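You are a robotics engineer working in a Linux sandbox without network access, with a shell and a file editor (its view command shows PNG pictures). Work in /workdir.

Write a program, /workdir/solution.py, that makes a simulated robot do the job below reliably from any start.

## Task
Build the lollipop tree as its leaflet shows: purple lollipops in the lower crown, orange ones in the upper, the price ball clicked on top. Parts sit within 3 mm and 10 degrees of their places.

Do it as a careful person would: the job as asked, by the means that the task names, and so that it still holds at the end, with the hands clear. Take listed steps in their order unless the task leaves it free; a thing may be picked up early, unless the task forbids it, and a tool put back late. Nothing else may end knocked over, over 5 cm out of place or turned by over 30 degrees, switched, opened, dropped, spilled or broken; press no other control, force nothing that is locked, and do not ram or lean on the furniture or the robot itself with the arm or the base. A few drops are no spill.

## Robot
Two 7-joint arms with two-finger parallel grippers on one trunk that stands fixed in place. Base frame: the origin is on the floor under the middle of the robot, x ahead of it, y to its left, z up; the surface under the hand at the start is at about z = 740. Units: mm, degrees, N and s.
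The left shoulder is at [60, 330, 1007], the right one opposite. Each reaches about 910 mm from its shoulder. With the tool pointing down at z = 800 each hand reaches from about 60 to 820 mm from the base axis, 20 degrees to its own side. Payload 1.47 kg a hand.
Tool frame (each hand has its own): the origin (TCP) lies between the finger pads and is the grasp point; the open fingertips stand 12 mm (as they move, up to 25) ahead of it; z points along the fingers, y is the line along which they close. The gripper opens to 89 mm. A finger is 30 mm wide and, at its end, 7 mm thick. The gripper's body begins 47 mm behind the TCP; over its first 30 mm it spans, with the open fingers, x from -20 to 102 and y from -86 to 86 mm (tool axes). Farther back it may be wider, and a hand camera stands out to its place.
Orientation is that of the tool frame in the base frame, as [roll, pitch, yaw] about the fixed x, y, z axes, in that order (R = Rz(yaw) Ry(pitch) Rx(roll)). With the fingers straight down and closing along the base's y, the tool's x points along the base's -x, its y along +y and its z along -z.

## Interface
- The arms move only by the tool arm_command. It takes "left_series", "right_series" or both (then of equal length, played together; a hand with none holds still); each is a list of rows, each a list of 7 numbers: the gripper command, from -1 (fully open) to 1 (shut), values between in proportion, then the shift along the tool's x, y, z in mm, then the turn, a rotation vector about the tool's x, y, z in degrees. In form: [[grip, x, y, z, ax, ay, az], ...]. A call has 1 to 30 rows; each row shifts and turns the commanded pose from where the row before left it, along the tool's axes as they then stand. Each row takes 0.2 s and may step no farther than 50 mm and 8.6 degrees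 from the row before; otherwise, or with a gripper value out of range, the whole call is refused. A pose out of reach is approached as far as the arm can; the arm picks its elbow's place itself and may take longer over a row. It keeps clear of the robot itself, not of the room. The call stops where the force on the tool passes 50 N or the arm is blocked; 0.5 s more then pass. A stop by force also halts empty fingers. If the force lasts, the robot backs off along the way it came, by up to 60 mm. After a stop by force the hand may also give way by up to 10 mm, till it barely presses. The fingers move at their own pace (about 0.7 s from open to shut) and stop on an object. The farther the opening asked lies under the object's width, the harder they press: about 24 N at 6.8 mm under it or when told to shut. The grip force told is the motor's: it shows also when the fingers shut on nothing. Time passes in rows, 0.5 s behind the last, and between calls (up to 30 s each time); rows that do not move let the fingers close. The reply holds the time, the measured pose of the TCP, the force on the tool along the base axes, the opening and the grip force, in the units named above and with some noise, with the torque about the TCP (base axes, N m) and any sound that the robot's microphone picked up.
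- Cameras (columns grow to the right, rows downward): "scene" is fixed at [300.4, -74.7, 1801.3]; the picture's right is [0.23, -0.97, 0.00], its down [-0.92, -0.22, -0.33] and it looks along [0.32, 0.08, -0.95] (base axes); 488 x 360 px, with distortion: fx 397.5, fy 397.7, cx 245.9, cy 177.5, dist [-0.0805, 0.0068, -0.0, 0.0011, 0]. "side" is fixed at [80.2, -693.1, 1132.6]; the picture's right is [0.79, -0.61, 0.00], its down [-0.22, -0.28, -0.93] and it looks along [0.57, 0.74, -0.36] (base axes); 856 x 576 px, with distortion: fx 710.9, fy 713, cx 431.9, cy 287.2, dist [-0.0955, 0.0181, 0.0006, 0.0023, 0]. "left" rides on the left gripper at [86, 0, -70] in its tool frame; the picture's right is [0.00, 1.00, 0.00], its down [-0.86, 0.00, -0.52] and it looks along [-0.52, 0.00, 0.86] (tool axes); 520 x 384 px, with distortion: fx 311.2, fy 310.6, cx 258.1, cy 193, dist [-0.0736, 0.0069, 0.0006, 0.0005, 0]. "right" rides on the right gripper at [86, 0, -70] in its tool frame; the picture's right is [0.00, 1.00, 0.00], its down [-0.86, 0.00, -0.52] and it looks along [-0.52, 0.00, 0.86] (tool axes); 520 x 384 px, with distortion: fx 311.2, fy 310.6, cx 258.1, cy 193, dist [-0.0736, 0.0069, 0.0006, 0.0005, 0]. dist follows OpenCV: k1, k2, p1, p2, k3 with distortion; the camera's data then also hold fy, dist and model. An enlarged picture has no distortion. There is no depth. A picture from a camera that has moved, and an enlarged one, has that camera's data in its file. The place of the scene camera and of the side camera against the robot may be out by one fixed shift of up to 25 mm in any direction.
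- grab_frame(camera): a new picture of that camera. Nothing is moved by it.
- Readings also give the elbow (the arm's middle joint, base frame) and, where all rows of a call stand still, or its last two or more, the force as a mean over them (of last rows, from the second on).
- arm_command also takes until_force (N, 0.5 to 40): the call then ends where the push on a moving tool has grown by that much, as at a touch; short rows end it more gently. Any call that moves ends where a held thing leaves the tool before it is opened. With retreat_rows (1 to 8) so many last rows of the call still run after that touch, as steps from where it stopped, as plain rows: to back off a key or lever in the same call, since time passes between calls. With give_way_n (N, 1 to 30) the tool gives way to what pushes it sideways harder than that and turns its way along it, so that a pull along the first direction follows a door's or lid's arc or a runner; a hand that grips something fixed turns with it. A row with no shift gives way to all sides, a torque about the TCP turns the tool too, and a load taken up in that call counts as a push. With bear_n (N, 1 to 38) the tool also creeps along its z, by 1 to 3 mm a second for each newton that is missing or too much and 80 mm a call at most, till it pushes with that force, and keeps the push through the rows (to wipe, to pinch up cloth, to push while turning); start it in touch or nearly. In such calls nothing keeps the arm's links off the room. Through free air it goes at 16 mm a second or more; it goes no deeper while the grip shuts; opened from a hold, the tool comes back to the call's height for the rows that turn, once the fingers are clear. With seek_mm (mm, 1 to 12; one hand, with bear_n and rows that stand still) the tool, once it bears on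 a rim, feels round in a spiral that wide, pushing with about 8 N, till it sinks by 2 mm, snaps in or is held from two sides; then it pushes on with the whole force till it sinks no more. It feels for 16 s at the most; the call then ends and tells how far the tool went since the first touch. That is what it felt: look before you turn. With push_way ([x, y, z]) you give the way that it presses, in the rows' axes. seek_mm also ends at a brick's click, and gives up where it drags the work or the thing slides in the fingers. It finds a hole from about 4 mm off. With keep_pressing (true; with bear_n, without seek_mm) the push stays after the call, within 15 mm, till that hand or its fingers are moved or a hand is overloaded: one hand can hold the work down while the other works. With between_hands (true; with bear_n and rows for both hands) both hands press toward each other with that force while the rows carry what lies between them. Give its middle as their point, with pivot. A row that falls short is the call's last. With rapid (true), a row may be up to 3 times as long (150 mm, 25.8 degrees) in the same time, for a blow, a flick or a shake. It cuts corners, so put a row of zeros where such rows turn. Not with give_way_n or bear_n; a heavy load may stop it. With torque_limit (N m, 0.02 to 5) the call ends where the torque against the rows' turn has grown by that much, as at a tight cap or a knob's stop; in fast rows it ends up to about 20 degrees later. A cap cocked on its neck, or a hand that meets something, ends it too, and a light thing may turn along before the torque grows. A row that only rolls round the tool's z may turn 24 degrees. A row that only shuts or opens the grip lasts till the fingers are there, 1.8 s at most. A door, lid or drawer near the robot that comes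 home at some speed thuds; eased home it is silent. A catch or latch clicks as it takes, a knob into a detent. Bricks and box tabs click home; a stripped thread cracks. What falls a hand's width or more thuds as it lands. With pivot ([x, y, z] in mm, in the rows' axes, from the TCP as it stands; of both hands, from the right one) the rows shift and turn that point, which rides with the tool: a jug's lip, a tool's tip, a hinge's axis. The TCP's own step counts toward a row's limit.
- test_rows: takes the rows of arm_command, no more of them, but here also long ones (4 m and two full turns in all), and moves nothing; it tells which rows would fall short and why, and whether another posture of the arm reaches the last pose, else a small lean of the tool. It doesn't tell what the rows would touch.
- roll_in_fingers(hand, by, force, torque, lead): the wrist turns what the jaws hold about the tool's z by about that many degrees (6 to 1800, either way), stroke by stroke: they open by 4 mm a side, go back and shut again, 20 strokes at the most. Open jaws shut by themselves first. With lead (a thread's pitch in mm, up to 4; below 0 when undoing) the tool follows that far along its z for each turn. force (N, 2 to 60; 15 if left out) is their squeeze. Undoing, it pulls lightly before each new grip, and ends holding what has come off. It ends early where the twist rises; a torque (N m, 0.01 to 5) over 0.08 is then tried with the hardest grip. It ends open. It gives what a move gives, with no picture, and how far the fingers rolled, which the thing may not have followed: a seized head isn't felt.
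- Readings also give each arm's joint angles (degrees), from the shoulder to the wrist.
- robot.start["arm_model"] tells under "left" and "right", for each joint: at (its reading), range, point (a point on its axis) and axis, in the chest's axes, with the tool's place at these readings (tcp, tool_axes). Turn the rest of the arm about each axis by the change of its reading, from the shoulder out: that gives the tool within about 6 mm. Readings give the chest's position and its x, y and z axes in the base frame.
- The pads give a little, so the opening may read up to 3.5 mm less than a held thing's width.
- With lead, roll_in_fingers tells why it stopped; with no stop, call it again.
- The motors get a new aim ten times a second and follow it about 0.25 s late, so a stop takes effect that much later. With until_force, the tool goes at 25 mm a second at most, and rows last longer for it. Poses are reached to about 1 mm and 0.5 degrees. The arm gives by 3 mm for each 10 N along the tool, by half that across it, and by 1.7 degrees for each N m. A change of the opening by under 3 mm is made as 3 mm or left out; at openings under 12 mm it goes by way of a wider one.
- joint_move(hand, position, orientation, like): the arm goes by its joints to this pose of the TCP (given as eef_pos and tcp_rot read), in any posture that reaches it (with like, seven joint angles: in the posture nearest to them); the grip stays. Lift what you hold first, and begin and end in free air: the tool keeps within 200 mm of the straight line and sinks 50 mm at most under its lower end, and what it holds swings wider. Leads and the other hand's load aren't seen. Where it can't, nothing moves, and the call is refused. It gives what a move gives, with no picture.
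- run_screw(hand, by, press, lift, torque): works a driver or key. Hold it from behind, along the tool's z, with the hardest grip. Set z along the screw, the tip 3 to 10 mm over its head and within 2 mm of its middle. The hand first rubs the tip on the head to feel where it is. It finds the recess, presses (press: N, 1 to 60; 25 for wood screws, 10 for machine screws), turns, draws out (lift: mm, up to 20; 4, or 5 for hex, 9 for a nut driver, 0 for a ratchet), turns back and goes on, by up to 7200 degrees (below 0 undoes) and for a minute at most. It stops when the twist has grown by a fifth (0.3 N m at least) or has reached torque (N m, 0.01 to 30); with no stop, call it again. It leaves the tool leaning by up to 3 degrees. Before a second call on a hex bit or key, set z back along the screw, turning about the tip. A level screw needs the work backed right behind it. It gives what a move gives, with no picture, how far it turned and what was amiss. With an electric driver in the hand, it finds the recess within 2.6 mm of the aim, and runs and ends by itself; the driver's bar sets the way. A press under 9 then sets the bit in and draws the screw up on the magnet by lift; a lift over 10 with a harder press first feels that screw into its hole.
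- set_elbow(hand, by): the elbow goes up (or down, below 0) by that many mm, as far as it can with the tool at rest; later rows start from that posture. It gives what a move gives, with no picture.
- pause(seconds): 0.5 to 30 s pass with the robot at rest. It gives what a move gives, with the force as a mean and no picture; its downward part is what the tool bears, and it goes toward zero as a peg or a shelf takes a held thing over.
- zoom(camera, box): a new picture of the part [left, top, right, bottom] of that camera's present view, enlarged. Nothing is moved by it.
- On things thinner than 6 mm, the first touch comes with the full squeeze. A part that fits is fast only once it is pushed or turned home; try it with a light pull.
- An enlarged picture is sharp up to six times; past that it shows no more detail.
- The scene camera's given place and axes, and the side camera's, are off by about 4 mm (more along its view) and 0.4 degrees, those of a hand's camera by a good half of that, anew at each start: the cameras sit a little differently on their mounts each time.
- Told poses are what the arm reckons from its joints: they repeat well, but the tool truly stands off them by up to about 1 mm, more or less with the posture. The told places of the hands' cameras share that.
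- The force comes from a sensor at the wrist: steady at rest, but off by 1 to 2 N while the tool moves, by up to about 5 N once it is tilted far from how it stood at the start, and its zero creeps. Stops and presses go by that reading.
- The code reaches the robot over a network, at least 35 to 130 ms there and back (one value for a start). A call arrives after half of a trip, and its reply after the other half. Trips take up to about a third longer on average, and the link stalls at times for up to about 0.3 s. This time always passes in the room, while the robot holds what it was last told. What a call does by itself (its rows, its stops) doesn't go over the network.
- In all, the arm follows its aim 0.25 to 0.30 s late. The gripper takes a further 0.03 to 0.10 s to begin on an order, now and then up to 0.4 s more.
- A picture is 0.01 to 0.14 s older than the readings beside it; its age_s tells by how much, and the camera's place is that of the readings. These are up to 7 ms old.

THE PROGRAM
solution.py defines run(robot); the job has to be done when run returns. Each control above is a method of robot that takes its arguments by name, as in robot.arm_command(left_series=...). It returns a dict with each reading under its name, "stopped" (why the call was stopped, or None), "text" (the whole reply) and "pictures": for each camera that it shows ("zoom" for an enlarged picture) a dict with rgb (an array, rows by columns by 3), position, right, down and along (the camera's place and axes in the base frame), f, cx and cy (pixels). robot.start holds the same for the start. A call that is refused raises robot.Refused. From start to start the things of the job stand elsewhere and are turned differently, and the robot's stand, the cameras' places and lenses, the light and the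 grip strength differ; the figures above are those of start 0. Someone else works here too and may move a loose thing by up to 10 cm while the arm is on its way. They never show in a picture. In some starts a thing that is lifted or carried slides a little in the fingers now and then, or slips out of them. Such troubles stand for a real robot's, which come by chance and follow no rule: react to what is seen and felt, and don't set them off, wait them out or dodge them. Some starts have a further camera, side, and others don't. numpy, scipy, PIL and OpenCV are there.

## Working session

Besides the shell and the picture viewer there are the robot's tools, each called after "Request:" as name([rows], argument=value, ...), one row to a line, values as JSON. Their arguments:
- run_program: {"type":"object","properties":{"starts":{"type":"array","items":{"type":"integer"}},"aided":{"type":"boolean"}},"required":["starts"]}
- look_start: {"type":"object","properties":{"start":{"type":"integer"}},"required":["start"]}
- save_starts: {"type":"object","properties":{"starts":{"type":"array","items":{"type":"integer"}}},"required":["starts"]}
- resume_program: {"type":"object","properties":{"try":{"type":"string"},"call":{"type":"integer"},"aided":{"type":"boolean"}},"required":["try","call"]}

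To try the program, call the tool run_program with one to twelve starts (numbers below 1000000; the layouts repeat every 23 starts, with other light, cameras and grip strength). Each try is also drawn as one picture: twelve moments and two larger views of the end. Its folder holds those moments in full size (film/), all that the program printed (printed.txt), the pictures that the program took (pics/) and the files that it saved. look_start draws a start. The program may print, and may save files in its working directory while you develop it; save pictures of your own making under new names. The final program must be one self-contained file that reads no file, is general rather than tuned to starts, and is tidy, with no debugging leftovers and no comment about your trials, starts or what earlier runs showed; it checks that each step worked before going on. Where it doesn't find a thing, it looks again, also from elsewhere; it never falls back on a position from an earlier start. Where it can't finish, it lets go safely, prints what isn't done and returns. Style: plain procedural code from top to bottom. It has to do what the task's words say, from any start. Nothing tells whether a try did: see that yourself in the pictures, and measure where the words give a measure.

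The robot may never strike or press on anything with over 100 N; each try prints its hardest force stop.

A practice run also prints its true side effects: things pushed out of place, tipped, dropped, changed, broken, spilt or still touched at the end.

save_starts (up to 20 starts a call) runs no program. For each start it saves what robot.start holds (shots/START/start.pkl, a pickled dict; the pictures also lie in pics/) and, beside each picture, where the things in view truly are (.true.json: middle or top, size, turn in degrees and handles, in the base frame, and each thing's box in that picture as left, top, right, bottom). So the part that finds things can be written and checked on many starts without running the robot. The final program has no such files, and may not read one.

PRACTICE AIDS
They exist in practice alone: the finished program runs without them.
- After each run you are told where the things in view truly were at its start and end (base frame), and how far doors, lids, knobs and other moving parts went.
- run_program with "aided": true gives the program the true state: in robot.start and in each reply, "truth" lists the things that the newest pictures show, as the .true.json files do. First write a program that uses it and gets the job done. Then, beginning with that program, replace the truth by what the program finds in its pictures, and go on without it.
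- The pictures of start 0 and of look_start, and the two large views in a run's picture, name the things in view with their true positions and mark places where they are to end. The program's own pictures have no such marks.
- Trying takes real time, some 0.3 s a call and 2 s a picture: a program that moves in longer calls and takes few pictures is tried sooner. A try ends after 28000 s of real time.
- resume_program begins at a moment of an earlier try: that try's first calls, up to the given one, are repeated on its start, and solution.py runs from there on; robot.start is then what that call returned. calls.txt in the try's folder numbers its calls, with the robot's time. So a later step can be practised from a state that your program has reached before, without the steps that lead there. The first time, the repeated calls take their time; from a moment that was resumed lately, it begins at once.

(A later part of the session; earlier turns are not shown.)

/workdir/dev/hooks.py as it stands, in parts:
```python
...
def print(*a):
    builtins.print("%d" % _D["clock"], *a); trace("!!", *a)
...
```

Request:
run_program(starts=[96,115,116,119,121,122,123,124,125,131,132,133], aided=false)

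```text
start 96: the program ran to its end; ended at 996 s after 674 calls; force stops 0; side effects: none; picture: runs/037_start96/film.png
truly, at the start (base frame, mm): black tree stand middle [575.0, 60.0, 817.0], turned -90.0 degrees; wide crown middle [405.0, 384.0, 761.0], turned 76.0 degrees; lollipop middle [715.0, 90.0, 748.0], turned -114.0 degrees; lollipop middle [751.0, 287.0, 754.0], turned -117.0 degrees; lollipop middle [428.0, 196.0, 748.0], turned -98.0 degrees; lollipop middle [722.0, -143.0, 748.0], turned -145.0 degrees; lollipop middle [637.0, -184.0, 748.0], turned -125.0 degrees; narrow crown middle [706.0, -23.0, 761.0], turned -105.0 degrees; lollipop middle [444.0, 54.0, 748.0], turned -25.0 degrees; lollipop middle [599.0, -89.0, 748.0], turned 36.0 degrees; lollipop middle [452.0, -59.0, 748.0], turned -9.0 degrees; lollipop middle [583.0, -228.0, 748.0], turned 176.0 degrees; lollipop middle [789.0, -264.0, 748.0], turned -167.0 degrees; white spacer middle [505.0, 538.0, 755.0], turned -93.0 degrees; red price ball middle [457.0, -405.0, 764.0], turned -156.0 degrees; wooden lollipop rack middle [540.0, -185.0, 756.0], turned -90.0 degrees
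truly, at the end (base frame, mm): black tree stand middle [575.0, 60.0, 817.0], turned -90.0 degrees; wide crown middle [571.0, 59.0, 781.0], turned -162.0 degrees; lollipop middle [631.0, 42.0, 805.0], turned 11.0 degrees; lollipop middle [611.0, 108.0, 805.0], turned 38.0 degrees; lollipop middle [575.0, 1.0, 805.0], turned 119.0 degrees; lollipop middle [541.0, 108.0, 805.0], turned 96.0 degrees; lollipop middle [519.0, 43.0, 805.0], turned 2.0 degrees; narrow crown middle [575.0, 64.0, 853.0], turned -90.0 degrees; lollipop middle [613.0, 72.0, 883.0], turned 113.0 degrees; lollipop middle [598.0, 28.0, 883.0], turned 38.0 degrees; lollipop middle [575.0, 100.0, 883.0], turned 175.0 degrees; lollipop middle [538.0, 73.0, 883.0], turned 112.0 degrees; lollipop middle [552.0, 29.0, 883.0], turned 51.0 degrees; white spacer middle [575.0, 61.0, 817.0], turned -18.0 degrees; red price ball middle [575.0, 60.0, 906.0], turned 49.0 degrees; wooden lollipop rack middle [540.0, 305.0, 756.0], turned -90.0 degrees
Trying again: the orange lollipop can't be taken as planned
The tree is built.

start 115: the program ran to its end; ended at 989 s after 686 calls; force stops 0; side effects: none; picture: runs/037_start115/film.png
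truly, at the start (base frame, mm): black tree stand middle [599.0, 36.0, 817.0], turned -172.0 degrees; wide crown middle [650.0, 480.0, 761.0], turned -82.0 degrees; lollipop middle [692.0, 186.0, 748.0], turned 14.0 degrees; lollipop middle [759.0, 397.0, 748.0], turned -3.0 degrees; lollipop middle [357.0, 375.0, 748.0], turned -176.0 degrees; lollipop middle [451.0, -316.0, 748.0], turned -41.0 degrees; lollipop middle [626.0, -347.0, 748.0], turned 26.0 degrees; narrow crown middle [412.0, 51.0, 761.0], turned -91.0 degrees; lollipop middle [470.0, 247.0, 748.0], turned -12.0 degrees; lollipop middle [544.0, 143.0, 748.0], turned 58.0 degrees; lollipop middle [701.0, -107.0, 748.0], turned -42.0 degrees; lollipop middle [411.0, -107.0, 748.0], turned -4.0 degrees; lollipop middle [585.0, -113.0, 748.0], turned 161.0 degrees; white spacer middle [647.0, 278.0, 755.0], turned 32.0 degrees; red price ball middle [779.0, -138.0, 757.0], turned 167.0 degrees; wooden lollipop rack middle [540.0, -185.0, 756.0], turned -90.0 degrees
truly, at the end (base frame, mm): black tree stand middle [599.0, 36.0, 817.0], turned -172.0 degrees; wide crown middle [602.0, 39.0, 781.0], turned 44.0 degrees; lollipop middle [642.0, 77.0, 805.0], turned 29.0 degrees; lollipop middle [541.0, 27.0, 805.0], turned 173.0 degrees; lollipop middle [589.0, -22.0, 805.0], turned 25.0 degrees; lollipop middle [573.0, 89.0, 805.0], turned -93.0 degrees; lollipop middle [652.0, 9.0, 805.0], turned -152.0 degrees; narrow crown middle [600.0, 39.0, 853.0], turned -100.0 degrees; lollipop middle [617.0, 1.0, 883.0], turned -159.0 degrees; lollipop middle [564.0, 55.0, 883.0], turned 47.0 degrees; lollipop middle [638.0, 42.0, 883.0], turned 93.0 degrees; lollipop middle [606.0, 75.0, 883.0], turned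 -40.0 degrees; lollipop middle [571.0, 9.0, 883.0], turned 139.0 degrees; white spacer middle [599.0, 36.0, 817.0], turned -172.0 degrees; red price ball middle [599.0, 36.0, 906.0], turned -147.0 degrees; wooden lollipop rack middle [540.0, 305.0, 756.0], turned -90.0 degrees
Trying again: the fingers didn't close on the wide crown
Trying again: the wide crown isn't where it was
Trying again: the purple lollipop slipped out of the fingers
The tree is built.

start 116: the program ran to its end; ended at 769 s after 533 calls; force stops 0; side effects: none; picture: runs/037_start116/film.png
truly, at the start (base frame, mm): black tree stand middle [575.0, -40.0, 817.0], turned -90.0 degrees; wide crown middle [687.0, 142.0, 761.0], turned 98.0 degrees; lollipop middle [387.0, 100.0, 748.0], turned 143.0 degrees; lollipop middle [718.0, 294.0, 748.0], turned 103.0 degrees; lollipop middle [406.0, 329.0, 748.0], turned -45.0 degrees; lollipop middle [417.0, -27.0, 748.0], turned 50.0 degrees; lollipop middle [731.0, -128.0, 748.0], turned 1.0 degrees; narrow crown middle [362.0, -129.0, 761.0], turned 79.0 degrees; lollipop middle [421.0, 135.0, 748.0], turned -162.0 degrees; lollipop middle [484.0, 321.0, 748.0], turned 152.0 degrees; lollipop middle [640.0, -178.0, 748.0], turned 34.0 degrees; lollipop middle [472.0, -465.0, 748.0], turned 87.0 degrees; lollipop middle [651.0, -277.0, 748.0], turned -61.0 degrees; white spacer middle [550.0, 422.0, 755.0], turned 68.0 degrees; red price ball middle [444.0, -109.0, 764.0], turned -175.0 degrees; wooden lollipop rack middle [540.0, 205.0, 756.0], turned -90.0 degrees
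truly, at the end (base frame, mm): black tree stand middle [575.0, -40.0, 817.0], turned -90.0 degrees; wide crown middle [578.0, -36.0, 781.0], turned 54.0 degrees; lollipop middle [540.0, 8.0, 805.0], turned -119.0 degrees; lollipop middle [520.0, -59.0, 805.0], turned -47.0 degrees; lollipop middle [576.0, -99.0, 805.0], turned 120.0 degrees; lollipop middle [632.0, -58.0, 805.0], turned -168.0 degrees; lollipop middle [610.0, 8.0, 805.0], turned 70.0 degrees; narrow crown middle [577.0, -42.0, 853.0], turned 126.0 degrees; lollipop middle [613.0, -27.0, 883.0], turned 69.0 degrees; lollipop middle [538.0, -28.0, 883.0], turned 34.0 degrees; lollipop middle [599.0, -72.0, 883.0], turned -170.0 degrees; lollipop middle [553.0, -72.0, 883.0], turned -170.0 degrees; lollipop middle [575.0, 0.0, 883.0], turned 64.0 degrees; white spacer middle [576.0, -40.0, 817.0], turned -18.0 degrees; red price ball middle [575.0, -40.0, 906.0], turned -154.0 degrees; wooden lollipop rack middle [540.0, 205.0, 756.0], turned -90.0 degrees
The tree is built.

start 119: the program ran to its end; ended at 852 s after 566 calls; force stops 0; side effects: none; picture: runs/037_start119/film.png
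truly, at the start (base frame, mm): black tree stand middle [575.0, 60.0, 817.0], turned -90.0 degrees; wide crown middle [405.0, 384.0, 761.0], turned 76.0 degrees; lollipop middle [715.0, 90.0, 748.0], turned -114.0 degrees; lollipop middle [751.0, 287.0, 754.0], turned -117.0 degrees; lollipop middle [428.0, 196.0, 748.0], turned -98.0 degrees; lollipop middle [722.0, -143.0, 748.0], turned -145.0 degrees; lollipop middle [637.0, -184.0, 748.0], turned -125.0 degrees; narrow crown middle [706.0, -23.0, 761.0], turned -105.0 degrees; lollipop middle [444.0, 54.0, 748.0], turned -25.0 degrees; lollipop middle [599.0, -89.0, 748.0], turned 36.0 degrees; lollipop middle [452.0, -59.0, 748.0], turned -9.0 degrees; lollipop middle [583.0, -228.0, 748.0], turned 176.0 degrees; lollipop middle [789.0, -264.0, 748.0], turned -167.0 degrees; white spacer middle [505.0, 538.0, 755.0], turned -93.0 degrees; red price ball middle [457.0, -405.0, 764.0], turned -156.0 degrees; wooden lollipop rack middle [540.0, -185.0, 756.0], turned -90.0 degrees
truly, at the end (base frame, mm): black tree stand middle [575.0, 60.0, 817.0], turned -90.0 degrees; wide crown middle [571.0, 59.0, 781.0], turned -163.0 degrees; lollipop middle [631.0, 41.0, 805.0], turned 11.0 degrees; lollipop middle [574.0, 1.0, 805.0], turned 73.0 degrees; lollipop middle [611.0, 108.0, 805.0], turned 23.0 degrees; lollipop middle [541.0, 109.0, 805.0], turned 95.0 degrees; lollipop middle [519.0, 43.0, 805.0], turned 1.0 degrees; narrow crown middle [575.0, 63.0, 853.0], turned -90.0 degrees; lollipop middle [613.0, 72.0, 883.0], turned -26.0 degrees; lollipop middle [598.0, 28.0, 883.0], turned 38.0 degrees; lollipop middle [575.0, 100.0, 883.0], turned 179.0 degrees; lollipop middle [538.0, 72.0, 883.0], turned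 129.0 degrees; lollipop middle [552.0, 28.0, 883.0], turned 60.0 degrees; white spacer middle [575.0, 60.0, 817.0], turned -18.0 degrees; red price ball middle [575.0, 60.0, 906.0], turned -132.0 degrees; wooden lollipop rack middle [540.0, 305.0, 756.0], turned -90.0 degrees
Trying again: the fingers didn't close on the price ball
Trying again: the price ball isn't where it was
The tree is built.

start 121: the program ran to its end; ended at 785 s after 554 calls; force stops 0; side effects: none; picture: runs/037_start121/film.png
truly, at the start (base frame, mm): black tree stand middle [541.0, 53.0, 817.0], turned 85.0 degrees; wide crown middle [780.0, 446.0, 761.0], turned 60.0 degrees; lollipop middle [474.0, 408.0, 748.0], turned -11.0 degrees; lollipop middle [753.0, 220.0, 748.0], turned 163.0 degrees; lollipop middle [729.0, 338.0, 748.0], turned 100.0 degrees; lollipop middle [395.0, -68.0, 748.0], turned -6.0 degrees; lollipop middle [728.0, -150.0, 748.0], turned -1.0 degrees; narrow crown middle [687.0, 32.0, 761.0], turned -60.0 degrees; lollipop middle [699.0, 257.0, 748.0], turned 2.0 degrees; lollipop middle [626.0, 252.0, 748.0], turned 43.0 degrees; lollipop middle [602.0, -325.0, 748.0], turned -15.0 degrees; lollipop middle [657.0, -103.0, 748.0], turned -172.0 degrees; lollipop middle [370.0, -204.0, 748.0], turned 142.0 degrees; white spacer middle [437.0, 301.0, 755.0], turned -96.0 degrees; red price ball middle [606.0, -234.0, 764.0], turned 98.0 degrees; wooden lollipop rack middle [524.0, 294.0, 756.0], turned -84.0 degrees
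truly, at the end (base frame, mm): black tree stand middle [542.0, 53.0, 817.0], turned 85.0 degrees; wide crown middle [542.0, 57.0, 781.0], turned 86.0 degrees; lollipop middle [504.0, 8.0, 805.0], turned -100.0 degrees; lollipop middle [546.0, 112.0, 805.0], turned 151.0 degrees; lollipop middle [487.0, 75.0, 805.0], turned -52.0 degrees; lollipop middle [574.0, 3.0, 805.0], turned 138.0 degrees; lollipop middle [599.0, 67.0, 805.0], turned 164.0 degrees; narrow crown middle [539.0, 52.0, 853.0], turned 13.0 degrees; lollipop middle [567.0, 83.0, 883.0], turned -30.0 degrees; lollipop middle [538.0, 14.0, 883.0], turned 145.0 degrees; lollipop middle [503.0, 44.0, 883.0], turned 49.0 degrees; lollipop middle [578.0, 38.0, 883.0], turned 62.0 degrees; lollipop middle [521.0, 86.0, 883.0], turned -24.0 degrees; white spacer middle [542.0, 53.0, 817.0], turned 13.0 degrees; red price ball middle [542.0, 53.0, 906.0], turned 117.0 degrees; wooden lollipop rack middle [524.0, 294.0, 756.0], turned -84.0 degrees
Trying again: the narrow crown slipped out of the fingers
The tree is built.

start 122: the program ran to its end; ended at 801 s after 557 calls; force stops 0; side effects: none; picture: runs/037_start122/film.png
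truly, at the start (base frame, mm): black tree stand middle [493.0, 111.0, 817.0], turned -177.0 degrees; wide crown middle [716.0, 287.0, 761.0], turned -148.0 degrees; lollipop middle [406.0, 381.0, 748.0], turned 45.0 degrees; lollipop middle [656.0, 129.0, 748.0], turned 35.0 degrees; lollipop middle [406.0, 292.0, 748.0], turned 94.0 degrees; lollipop middle [652.0, -73.0, 748.0], turned 8.0 degrees; lollipop middle [793.0, -67.0, 748.0], turned -111.0 degrees; narrow crown middle [784.0, 157.0, 761.0], turned -105.0 degrees; lollipop middle [387.0, 402.0, 748.0], turned 68.0 degrees; lollipop middle [501.0, -35.0, 748.0], turned 39.0 degrees; lollipop middle [761.0, 43.0, 748.0], turned 165.0 degrees; lollipop middle [661.0, 24.0, 748.0], turned 70.0 degrees; lollipop middle [669.0, -195.0, 748.0], turned 15.0 degrees; white spacer middle [716.0, 409.0, 755.0], turned -8.0 degrees; red price ball middle [714.0, -333.0, 764.0], turned -71.0 degrees; wooden lollipop rack middle [607.0, -155.0, 756.0], turned -93.0 degrees
truly, at the end (base frame, mm): black tree stand middle [494.0, 111.0, 817.0], turned -177.0 degrees; wide crown middle [493.0, 107.0, 781.0], turned -106.0 degrees; lollipop middle [473.0, 167.0, 805.0], turned -86.0 degrees; lollipop middle [543.0, 79.0, 805.0], turned 117.0 degrees; lollipop middle [540.0, 148.0, 805.0], turned 22.0 degrees; lollipop middle [435.0, 109.0, 805.0], turned -148.0 degrees; lollipop middle [478.0, 54.0, 805.0], turned -51.0 degrees; narrow crown middle [495.0, 114.0, 853.0], turned -105.0 degrees; lollipop middle [504.0, 149.0, 883.0], turned 88.0 degrees; lollipop middle [533.0, 113.0, 883.0], turned -39.0 degrees; lollipop middle [461.0, 133.0, 883.0], turned 173.0 degrees; lollipop middle [463.0, 87.0, 883.0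], turned -155.0 degrees; lollipop middle [508.0, 74.0, 883.0], turned 68.0 degrees; white spacer middle [494.0, 111.0, 817.0], turned -177.0 degrees; red price ball middle [494.0, 111.0, 906.0], turned 16.0 degrees; thick gum packet middle [591.0, -541.0, 758.0], turned 0.0 degrees
The tree is built.

start 123: the program ran to its end; ended at 960 s after 651 calls; force stops 0; side effects: none; picture: runs/037_start123/film.png
truly, at the start (base frame, mm): black tree stand middle [602.0, 43.0, 817.0], turned -92.0 degrees; wide crown middle [720.0, 256.0, 761.0], turned -90.0 degrees; lollipop middle [711.0, 333.0, 748.0], turned -81.0 degrees; lollipop middle [389.0, 304.0, 748.0], turned -56.0 degrees; lollipop middle [742.0, 169.0, 748.0], turned -12.0 degrees; lollipop middle [893.0, -328.0, 748.0], turned -136.0 degrees; lollipop middle [753.0, -93.0, 748.0], turned -89.0 degrees; narrow crown middle [392.0, -66.0, 761.0], turned -72.0 degrees; lollipop middle [652.0, 174.0, 748.0], turned -52.0 degrees; lollipop middle [733.0, 410.0, 748.0], turned 150.0 degrees; lollipop middle [455.0, -287.0, 748.0], turned -161.0 degrees; lollipop middle [762.0, 49.0, 748.0], turned 93.0 degrees; lollipop middle [448.0, -187.0, 748.0], turned 69.0 degrees; white spacer middle [531.0, 448.0, 755.0], turned 105.0 degrees; red price ball middle [658.0, -317.0, 764.0], turned 99.0 degrees; wooden lollipop rack middle [590.0, 305.0, 756.0], turned -90.0 degrees
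truly, at the end (base frame, mm): black tree stand middle [602.0, 43.0, 817.0], turned -92.0 degrees; wide crown middle [605.0, 46.0, 781.0], turned 50.0 degrees; lollipop middle [640.0, 88.0, 805.0], turned 34.0 degrees; lollipop middle [657.0, 21.0, 805.0], turned 174.0 degrees; lollipop middle [545.0, 29.0, 805.0], turned -2.0 degrees; lollipop middle [571.0, 93.0, 805.0], turned -172.0 degrees; lollipop middle [598.0, -16.0, 805.0], turned 70.0 degrees; narrow crown middle [600.0, 44.0, 853.0], turned -22.0 degrees; lollipop middle [577.0, 13.0, 883.0], turned 139.0 degrees; lollipop middle [605.0, 82.0, 883.0], turned -15.0 degrees; lollipop middle [641.0, 53.0, 883.0], turned -12.0 degrees; lollipop middle [566.0, 58.0, 883.0], turned -107.0 degrees; lollipop middle [623.0, 10.0, 883.0], turned -169.0 degrees; white spacer middle [602.0, 43.0, 817.0], turned -166.0 degrees; red price ball middle [602.0, 43.0, 906.0], turned 136.0 degrees; wooden lollipop rack middle [590.0, 305.0, 756.0], turned -90.0 degrees
Trying again: the orange lollipop can't be taken as planned
The tree is built.

start 124: the program ran to its end; ended at 733 s after 508 calls; force stops 0; side effects: none; picture: runs/037_start124/film.png
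truly, at the start (base frame, mm): black tree stand middle [412.0, 157.0, 817.0], turned -142.0 degrees; wide crown middle [677.0, 316.0, 761.0], turned 86.0 degrees; lollipop middle [355.0, 518.0, 748.0], turned 101.0 degrees; lollipop middle [759.0, 191.0, 748.0], turned 172.0 degrees; lollipop middle [680.0, -40.0, 748.0], turned 62.0 degrees; lollipop middle [329.0, -26.0, 748.0], turned 73.0 degrees; lollipop middle [583.0, 189.0, 748.0], turned -106.0 degrees; narrow crown middle [698.0, 215.0, 761.0], turned -2.0 degrees; lollipop middle [730.0, 484.0, 748.0], turned 2.0 degrees; lollipop middle [639.0, 103.0, 748.0], turned -107.0 degrees; lollipop middle [424.0, -156.0, 748.0], turned 93.0 degrees; lollipop middle [599.0, -180.0, 748.0], turned 19.0 degrees; lollipop middle [795.0, -154.0, 748.0], turned -66.0 degrees; white spacer middle [638.0, 397.0, 755.0], turned 142.0 degrees; red price ball middle [455.0, -13.0, 764.0], turned 153.0 degrees; wooden lollipop rack middle [540.0, -85.0, 756.0], turned -90.0 degrees
truly, at the end (base frame, mm): black tree stand middle [413.0, 157.0, 817.0], turned -142.0 degrees; wide crown middle [415.0, 153.0, 781.0], turned -69.0 degrees; lollipop middle [435.0, 102.0, 805.0], turned 167.0 degrees; lollipop middle [363.0, 189.0, 805.0], turned -147.0 degrees; lollipop middle [367.0, 120.0, 805.0], turned -111.0 degrees; lollipop middle [428.0, 214.0, 805.0], turned -120.0 degrees; lollipop middle [472.0, 160.0, 805.0], turned 168.0 degrees; narrow crown middle [410.0, 157.0, 853.0], turned 2.0 degrees; lollipop middle [444.0, 182.0, 883.0], turned -46.0 degrees; lollipop middle [374.0, 155.0, 883.0], turned 158.0 degrees; lollipop middle [399.0, 194.0, 883.0], turned -160.0 degrees; lollipop middle [403.0, 119.0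, 883.0], turned -142.0 degrees; lollipop middle [446.0, 136.0, 883.0], turned -133.0 degrees; white spacer middle [413.0, 157.0, 817.0], turned 2.0 degrees; red price ball middle [413.0, 157.0, 906.0], turned -45.0 degrees; thick gum packet middle [541.0, -491.0, 758.0], turned 0.0 degrees
The tree is built.

start 125: the program ran to its end; ended at 850 s after 609 calls; force stops 0; side effects: none; picture: runs/037_start125/film.png
truly, at the start (base frame, mm): black tree stand middle [704.0, -62.0, 817.0], turned 94.0 degrees; wide crown middle [653.0, 423.0, 761.0], turned 46.0 degrees; lollipop middle [624.0, 82.0, 748.0], turned -56.0 degrees; lollipop middle [367.0, 311.0, 748.0], turned -40.0 degrees; lollipop middle [420.0, -27.0, 748.0], turned 28.0 degrees; lollipop middle [350.0, -285.0, 748.0], turned -145.0 degrees; lollipop middle [651.0, -244.0, 748.0], turned -25.0 degrees; narrow crown middle [754.0, -315.0, 761.0], turned 1.0 degrees; lollipop middle [652.0, 239.0, 748.0], turned 22.0 degrees; lollipop middle [590.0, -36.0, 748.0], turned -137.0 degrees; lollipop middle [467.0, 57.0, 748.0], turned 164.0 degrees; lollipop middle [739.0, -203.0, 748.0], turned -5.0 degrees; lollipop middle [754.0, -453.0, 748.0], turned 117.0 degrees; white spacer middle [372.0, 120.0, 755.0], turned 45.0 degrees; red price ball middle [501.0, -86.0, 764.0], turned 152.0 degrees; wooden lollipop rack middle [540.0, -285.0, 756.0], turned -90.0 degrees
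truly, at the end (base frame, mm): black tree stand middle [705.0, -62.0, 817.0], turned 94.0 degrees; wide crown middle [703.0, -65.0, 781.0], turned -122.0 degrees; lollipop middle [760.0, -39.0, 805.0], turned 38.0 degrees; lollipop middle [648.0, -48.0, 805.0], turned -44.0 degrees; lollipop middle [743.0, -107.0, 805.0], turned 160.0 degrees; lollipop middle [674.0, -112.0, 805.0], turned 166.0 degrees; lollipop middle [701.0, -3.0, 805.0], turned 110.0 degrees; narrow crown middle [702.0, -63.0, 853.0], turned 22.0 degrees; lollipop middle [708.0, -101.0, 883.0], turned 9.0 degrees; lollipop middle [743.0, -71.0, 883.0], turned 71.0 degrees; lollipop middle [680.0, -32.0, 883.0], turned -14.0 degrees; lollipop middle [726.0, -28.0, 883.0], turned 143.0 degrees; lollipop middle [669.0, -76.0, 883.0], turned 123.0 degrees; white spacer middle [705.0, -62.0, 817.0], turned -122.0 degrees; red price ball middle [705.0, -62.0, 906.0], turned 165.0 degrees; wooden lollipop rack middle [540.0, 205.0, 756.0], turned -90.0 degrees
Trying again: the purple lollipop slipped out of the fingers
The tree is built.

start 131: the program ran to its end; ended at 748 s after 533 calls; force stops 0; side effects: none; picture: runs/037_start131/film.png
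truly, at the start (base frame, mm): black tree stand middle [620.0, 122.0, 817.0], turned -89.0 degrees; wide crown middle [695.0, 339.0, 761.0], turned 137.0 degrees; lollipop middle [385.0, 225.0, 748.0], turned -75.0 degrees; lollipop middle [494.0, 143.0, 748.0], turned 156.0 degrees; lollipop middle [389.0, 492.0, 748.0], turned 102.0 degrees; lollipop middle [438.0, 13.0, 748.0], turned -73.0 degrees; lollipop middle [689.0, -118.0, 748.0], turned -25.0 degrees; narrow crown middle [633.0, -18.0, 761.0], turned 41.0 degrees; lollipop middle [470.0, 204.0, 748.0], turned 14.0 degrees; lollipop middle [629.0, 559.0, 748.0], turned 82.0 degrees; lollipop middle [748.0, 114.0, 748.0], turned -19.0 degrees; lollipop middle [379.0, -187.0, 748.0], turned 108.0 degrees; lollipop middle [435.0, -88.0, 748.0], turned 152.0 degrees; white spacer middle [673.0, 228.0, 755.0], turned 56.0 degrees; red price ball middle [627.0, -127.0, 764.0], turned -94.0 degrees; wooden lollipop rack middle [540.0, -135.0, 756.0], turned -90.0 degrees
truly, at the end (base frame, mm): black tree stand middle [620.0, 122.0, 817.0], turned -89.0 degrees; wide crown middle [618.0, 125.0, 781.0], turned 127.0 degrees; lollipop middle [621.0, 63.0, 805.0], turned 75.0 degrees; lollipop middle [565.0, 102.0, 805.0], turned 34.0 degrees; lollipop middle [655.0, 170.0, 805.0], turned 39.0 degrees; lollipop middle [677.0, 104.0, 805.0], turned 147.0 degrees; lollipop middle [585.0, 169.0, 805.0], turned 97.0 degrees; narrow crown middle [619.0, 119.0, 853.0], turned 55.0 degrees; lollipop middle [658.0, 134.0, 883.0], turned -16.0 degrees; lollipop middle [620.0, 161.0, 883.0], turned 176.0 degrees; lollipop middle [644.0, 90.0, 883.0], turned 140.0 degrees; lollipop middle [583.0, 133.0, 883.0],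 turned 50.0 degrees; lollipop middle [598.0, 90.0, 883.0], turned 150.0 degrees; white spacer middle [621.0, 122.0, 817.0], turned -161.0 degrees; red price ball middle [620.0, 122.0, 906.0], turned -79.0 degrees; thick gum packet middle [541.0, -541.0, 758.0], turned 0.0 degrees
The tree is built.

start 132: the program ran to its end; ended at 804 s after 564 calls; force stops 0; side effects: none; picture: runs/037_start132/film.png
truly, at the start (base frame, mm): black tree stand middle [668.0, 107.0, 817.0], turned -12.0 degrees; wide crown middle [375.0, 214.0, 761.0], turned -167.0 degrees; lollipop middle [751.0, 292.0, 748.0], turned 154.0 degrees; lollipop middle [506.0, 186.0, 748.0], turned -52.0 degrees; lollipop middle [801.0, 185.0, 748.0], turned 44.0 degrees; lollipop middle [473.0, 54.0, 748.0], turned 150.0 degrees; lollipop middle [903.0, -209.0, 748.0], turned -132.0 degrees; narrow crown middle [721.0, -47.0, 761.0], turned -57.0 degrees; lollipop middle [680.0, 550.0, 748.0], turned -43.0 degrees; lollipop middle [663.0, 267.0, 748.0], turned 173.0 degrees; lollipop middle [427.0, -60.0, 748.0], turned 89.0 degrees; lollipop middle [473.0, -201.0, 748.0], turned 148.0 degrees; lollipop middle [488.0, -336.0, 748.0], turned 100.0 degrees; white spacer middle [753.0, 424.0, 755.0], turned 92.0 degrees; red price ball middle [797.0, -129.0, 757.0], turned 148.0 degrees; wooden lollipop rack middle [590.0, -135.0, 756.0], turned -90.0 degrees
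truly, at the end (base frame, mm): black tree stand middle [668.0, 107.0, 817.0], turned -12.0 degrees; wide crown middle [669.0, 103.0, 781.0], turned -84.0 degrees; lollipop middle [629.0, 150.0, 805.0], turned 38.0 degrees; lollipop middle [698.0, 158.0, 805.0], turned 31.0 degrees; lollipop middle [615.0, 82.0, 805.0], turned -140.0 degrees; lollipop middle [727.0, 95.0, 805.0], turned 139.0 degrees; lollipop middle [675.0, 48.0, 805.0], turned 81.0 degrees; narrow crown middle [666.0, 108.0, 853.0], turned -12.0 degrees; lollipop middle [665.0, 146.0, 883.0], turned -15.0 degrees; lollipop middle [705.0, 123.0, 883.0], turned 109.0 degrees; lollipop middle [695.0, 78.0, 883.0], turned 45.0 degrees; lollipop middle [650.0, 73.0, 883.0], turned 138.0 degrees; lollipop middle [631.0, 115.0, 883.0], turned 53.0 degrees; white spacer middle [669.0, 107.0, 817.0], turned -12.0 degrees; red price ball middle [668.0, 107.0, 906.0], turned -102.0 degrees; thick gum packet middle [591.0, -541.0, 758.0], turned 0.0 degrees
Trying again: the purple lollipop slipped out of the fingers
The tree is built.

start 133: the program ran to its end; ended at 879 s after 612 calls; force stops 0; side effects: none; picture: runs/037_start133/film.png
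truly, at the start (base frame, mm): black tree stand middle [675.0, 20.0, 817.0], turned -157.0 degrees; wide crown middle [639.0, 320.0, 761.0], turned -178.0 degrees; lollipop middle [721.0, 460.0, 748.0], turned 23.0 degrees; lollipop middle [709.0, 175.0, 748.0], turned -69.0 degrees; lollipop middle [653.0, 152.0, 748.0], turned -179.0 degrees; lollipop middle [817.0, -273.0, 748.0], turned 70.0 degrees; lollipop middle [732.0, -114.0, 748.0], turned 86.0 degrees; narrow crown middle [635.0, -133.0, 761.0], turned 169.0 degrees; lollipop middle [641.0, 435.0, 748.0], turned -124.0 degrees; lollipop middle [420.0, 309.0, 748.0], turned -38.0 degrees; lollipop middle [765.0, 185.0, 748.0], turned 22.0 degrees; lollipop middle [355.0, -79.0, 748.0], turned -77.0 degrees; lollipop middle [603.0, -187.0, 748.0], turned -12.0 degrees; white spacer middle [484.0, 103.0, 755.0], turned -85.0 degrees; red price ball middle [740.0, -200.0, 764.0], turned -49.0 degrees; thick gum packet middle [541.0, -591.0, 758.0], turned 0.0 degrees
truly, at the end (base frame, mm): black tree stand middle [675.0, 20.0, 817.0], turned -157.0 degrees; wide crown middle [673.0, 23.0, 781.0], turned 129.0 degrees; lollipop middle [680.0, -39.0, 805.0], turned 64.0 degrees; lollipop middle [707.0, 70.0, 805.0], turned 28.0 degrees; lollipop middle [733.0, 5.0, 805.0], turned 28.0 degrees; lollipop middle [621.0, -2.0, 805.0], turned -8.0 degrees; lollipop middle [638.0, 66.0, 805.0], turned -35.0 degrees; narrow crown middle [678.0, 22.0, 853.0], turned -158.0 degrees; lollipop middle [712.0, 35.0, 883.0], turned 117.0 degrees; lollipop middle [701.0, -10.0, 883.0], turned 35.0 degrees; lollipop middle [654.0, -13.0, 883.0], turned -155.0 degrees; lollipop middle [673.0, 60.0, 883.0], turned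 -10.0 degrees; lollipop middle [637.0, 30.0, 883.0], turned 43.0 degrees; white spacer middle [675.0, 20.0, 817.0], turned -14.0 degrees; red price ball middle [675.0, 20.0, 906.0], turned -23.0 degrees; wooden lollipop rack middle [540.0, 305.0, 756.0], turned -90.0 degrees
The tree is built.
```

```bash
cd /workdir && md5sum solution.py old/final_4.py runs/037_start133/solution.py; python3 - <<'E'
import numpy as np, glob
from PIL import Image, ImageDraw
D={96:((575,60,-90),[631,42,611,108,575,1,541,108,519,43],[613,72,598,28,575,100,538,73,552,29],(-162,-90,-18)),
115:((599,36,-172),[642,77,541,27,589,-22,573,89,652,9],[617,1,564,55,638,42,606,75,571,9],(44,-100,-172)),
116:((575,-40,-90),[540,8,520,-59,576,-99,632,-58,610,8],[613,-27,538,-28,599,-72,553,-72,575,0],(54,126,-18)),
119:((575,60,-90),[631,41,574,1,611,108,541,109,519,43],[613,72,598,28,575,100,538,72,552,28],(-163,-90,-18)),
121:((542,53,85),[504,8,546,112,487,75,574,3,599,67],[567,83,538,14,503,44,578,38,521,86],(86,13,13)),
122:((494,111,-177),[473,167,543,79,540,148,435,109,478,54],[504,149,533,113,461,133,463,87,508,74],(-106,-105,-177)),
123:((602,43,-92),[640,88,657,21,545,29,571,93,598,-16],[577,13,605,82,641,53,566,58,623,10],(50,-22,-166)),
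124:((413,157,-142),[435,102,363,189,367,120,428,214,472,160],[444,182,374,155,399,194,403,119,446,136],(-69,2,2)),
125:((705,-62,94),[760,-39,648,-48,743,-107,674,-112,701,-3],[708,-101,743,-71,680,-32,726,-28,669,-76],(-122,22,-122)),
131:((620,122,-89),[621,63,565,102,655,170,677,104,585,169],[658,134,620,161,644,90,583,133,598,90],(127,55,-161)),
132:((668,107,-12),[629,150,698,158,615,82,727,95,675,48],[665,146,705,123,695,78,650,73,631,115],(-84,-12,-12)),
133:((675,20,-157),[680,-39,707,70,733,5,621,-2,638,66],[712,35,701,-10,654,-13,673,60,637,30],(129,-158,-14))}
M=Image.new('RGB',(1600,900))
for i,(s,((x,y,a),lo,up,yaws)) in enumerate(D.items()):
    e=[]
    for P,r,o in((lo,58.8,0),(up,39.3,36)):
        t=np.radians(a+o+72*np.arange(5));N=np.c_[x+r*np.cos(t),y+r*np.sin(t)]
        e.append(np.linalg.norm(np.reshape(P,(5,1,2))-N,axis=2).min(0).max())
    print(s,np.round(e,1),[(w-a+36)%72-36 for w in yaws])
    im=Image.open(sorted(glob.glob('runs/037_start%d/film/11_*'%s))[0]).convert('RGB');im=im.crop(im.getbbox()).resize((400,300),Image.LANCZOS)
    ImageDraw.Draw(im).text((4,4),str(s),fill=(0,255,0));M.paste(im,(i%4*400,i//4*300))
M.save('/tmp/m.png')
E
```

```text
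718e74c4e9d5e7ffd8dc085ee0316e1d  solution.py
718e74c4e9d5e7ffd8dc085ee0316e1d  old/final_4.py
718e74c4e9d5e7ffd8dc085ee0316e1d  runs/037_start133/solution.py
96 [1.5 0.9] [0, 0, 0]
115 [1.2 0.8] [0, 0, 0]
116 [1.2 1.1] [0, 0, 0]
119 [1.5 0.7] [-1, 0, 0]
121 [1.8 1. ] [1, 0, 0]
122 [1.1 0.9] [-1, 0, 0]
123 [2.3 1.8] [-2, -2, -2]
124 [1.9 1.1] [1, 0, 0]
125 [1.1 0.8] [0, 0, 0]
131 [1.3 1.2] [0, 0, 0]
132 [1.5 1.7] [0, 0, 0]
133 [2.3 1.7] [-2, -1, -1]
```

View /tmp/m.png

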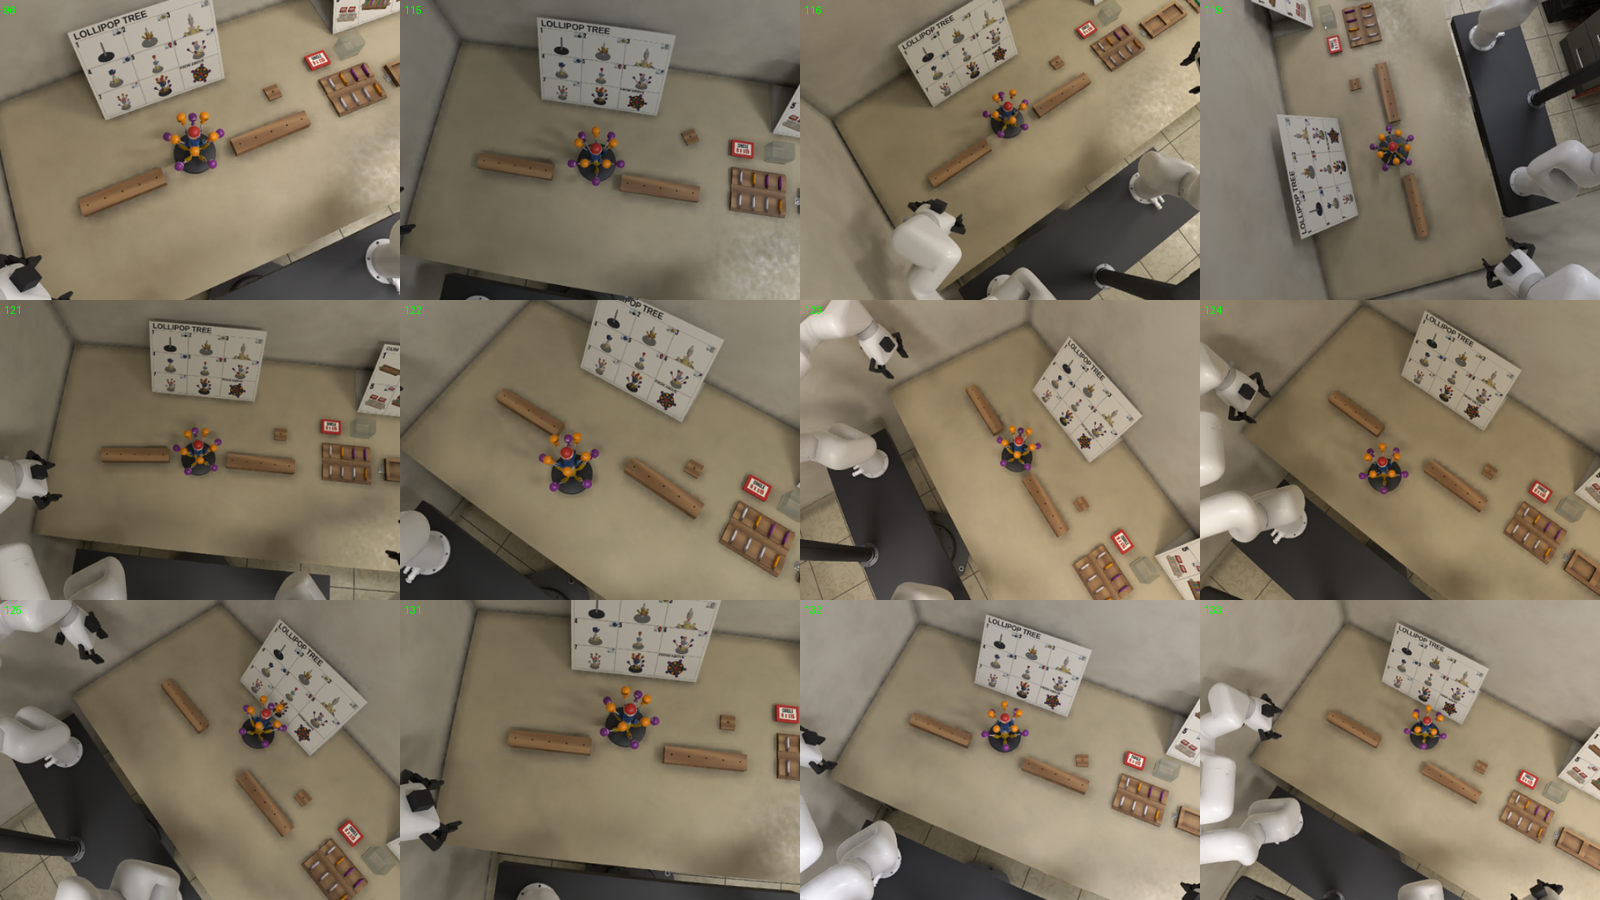

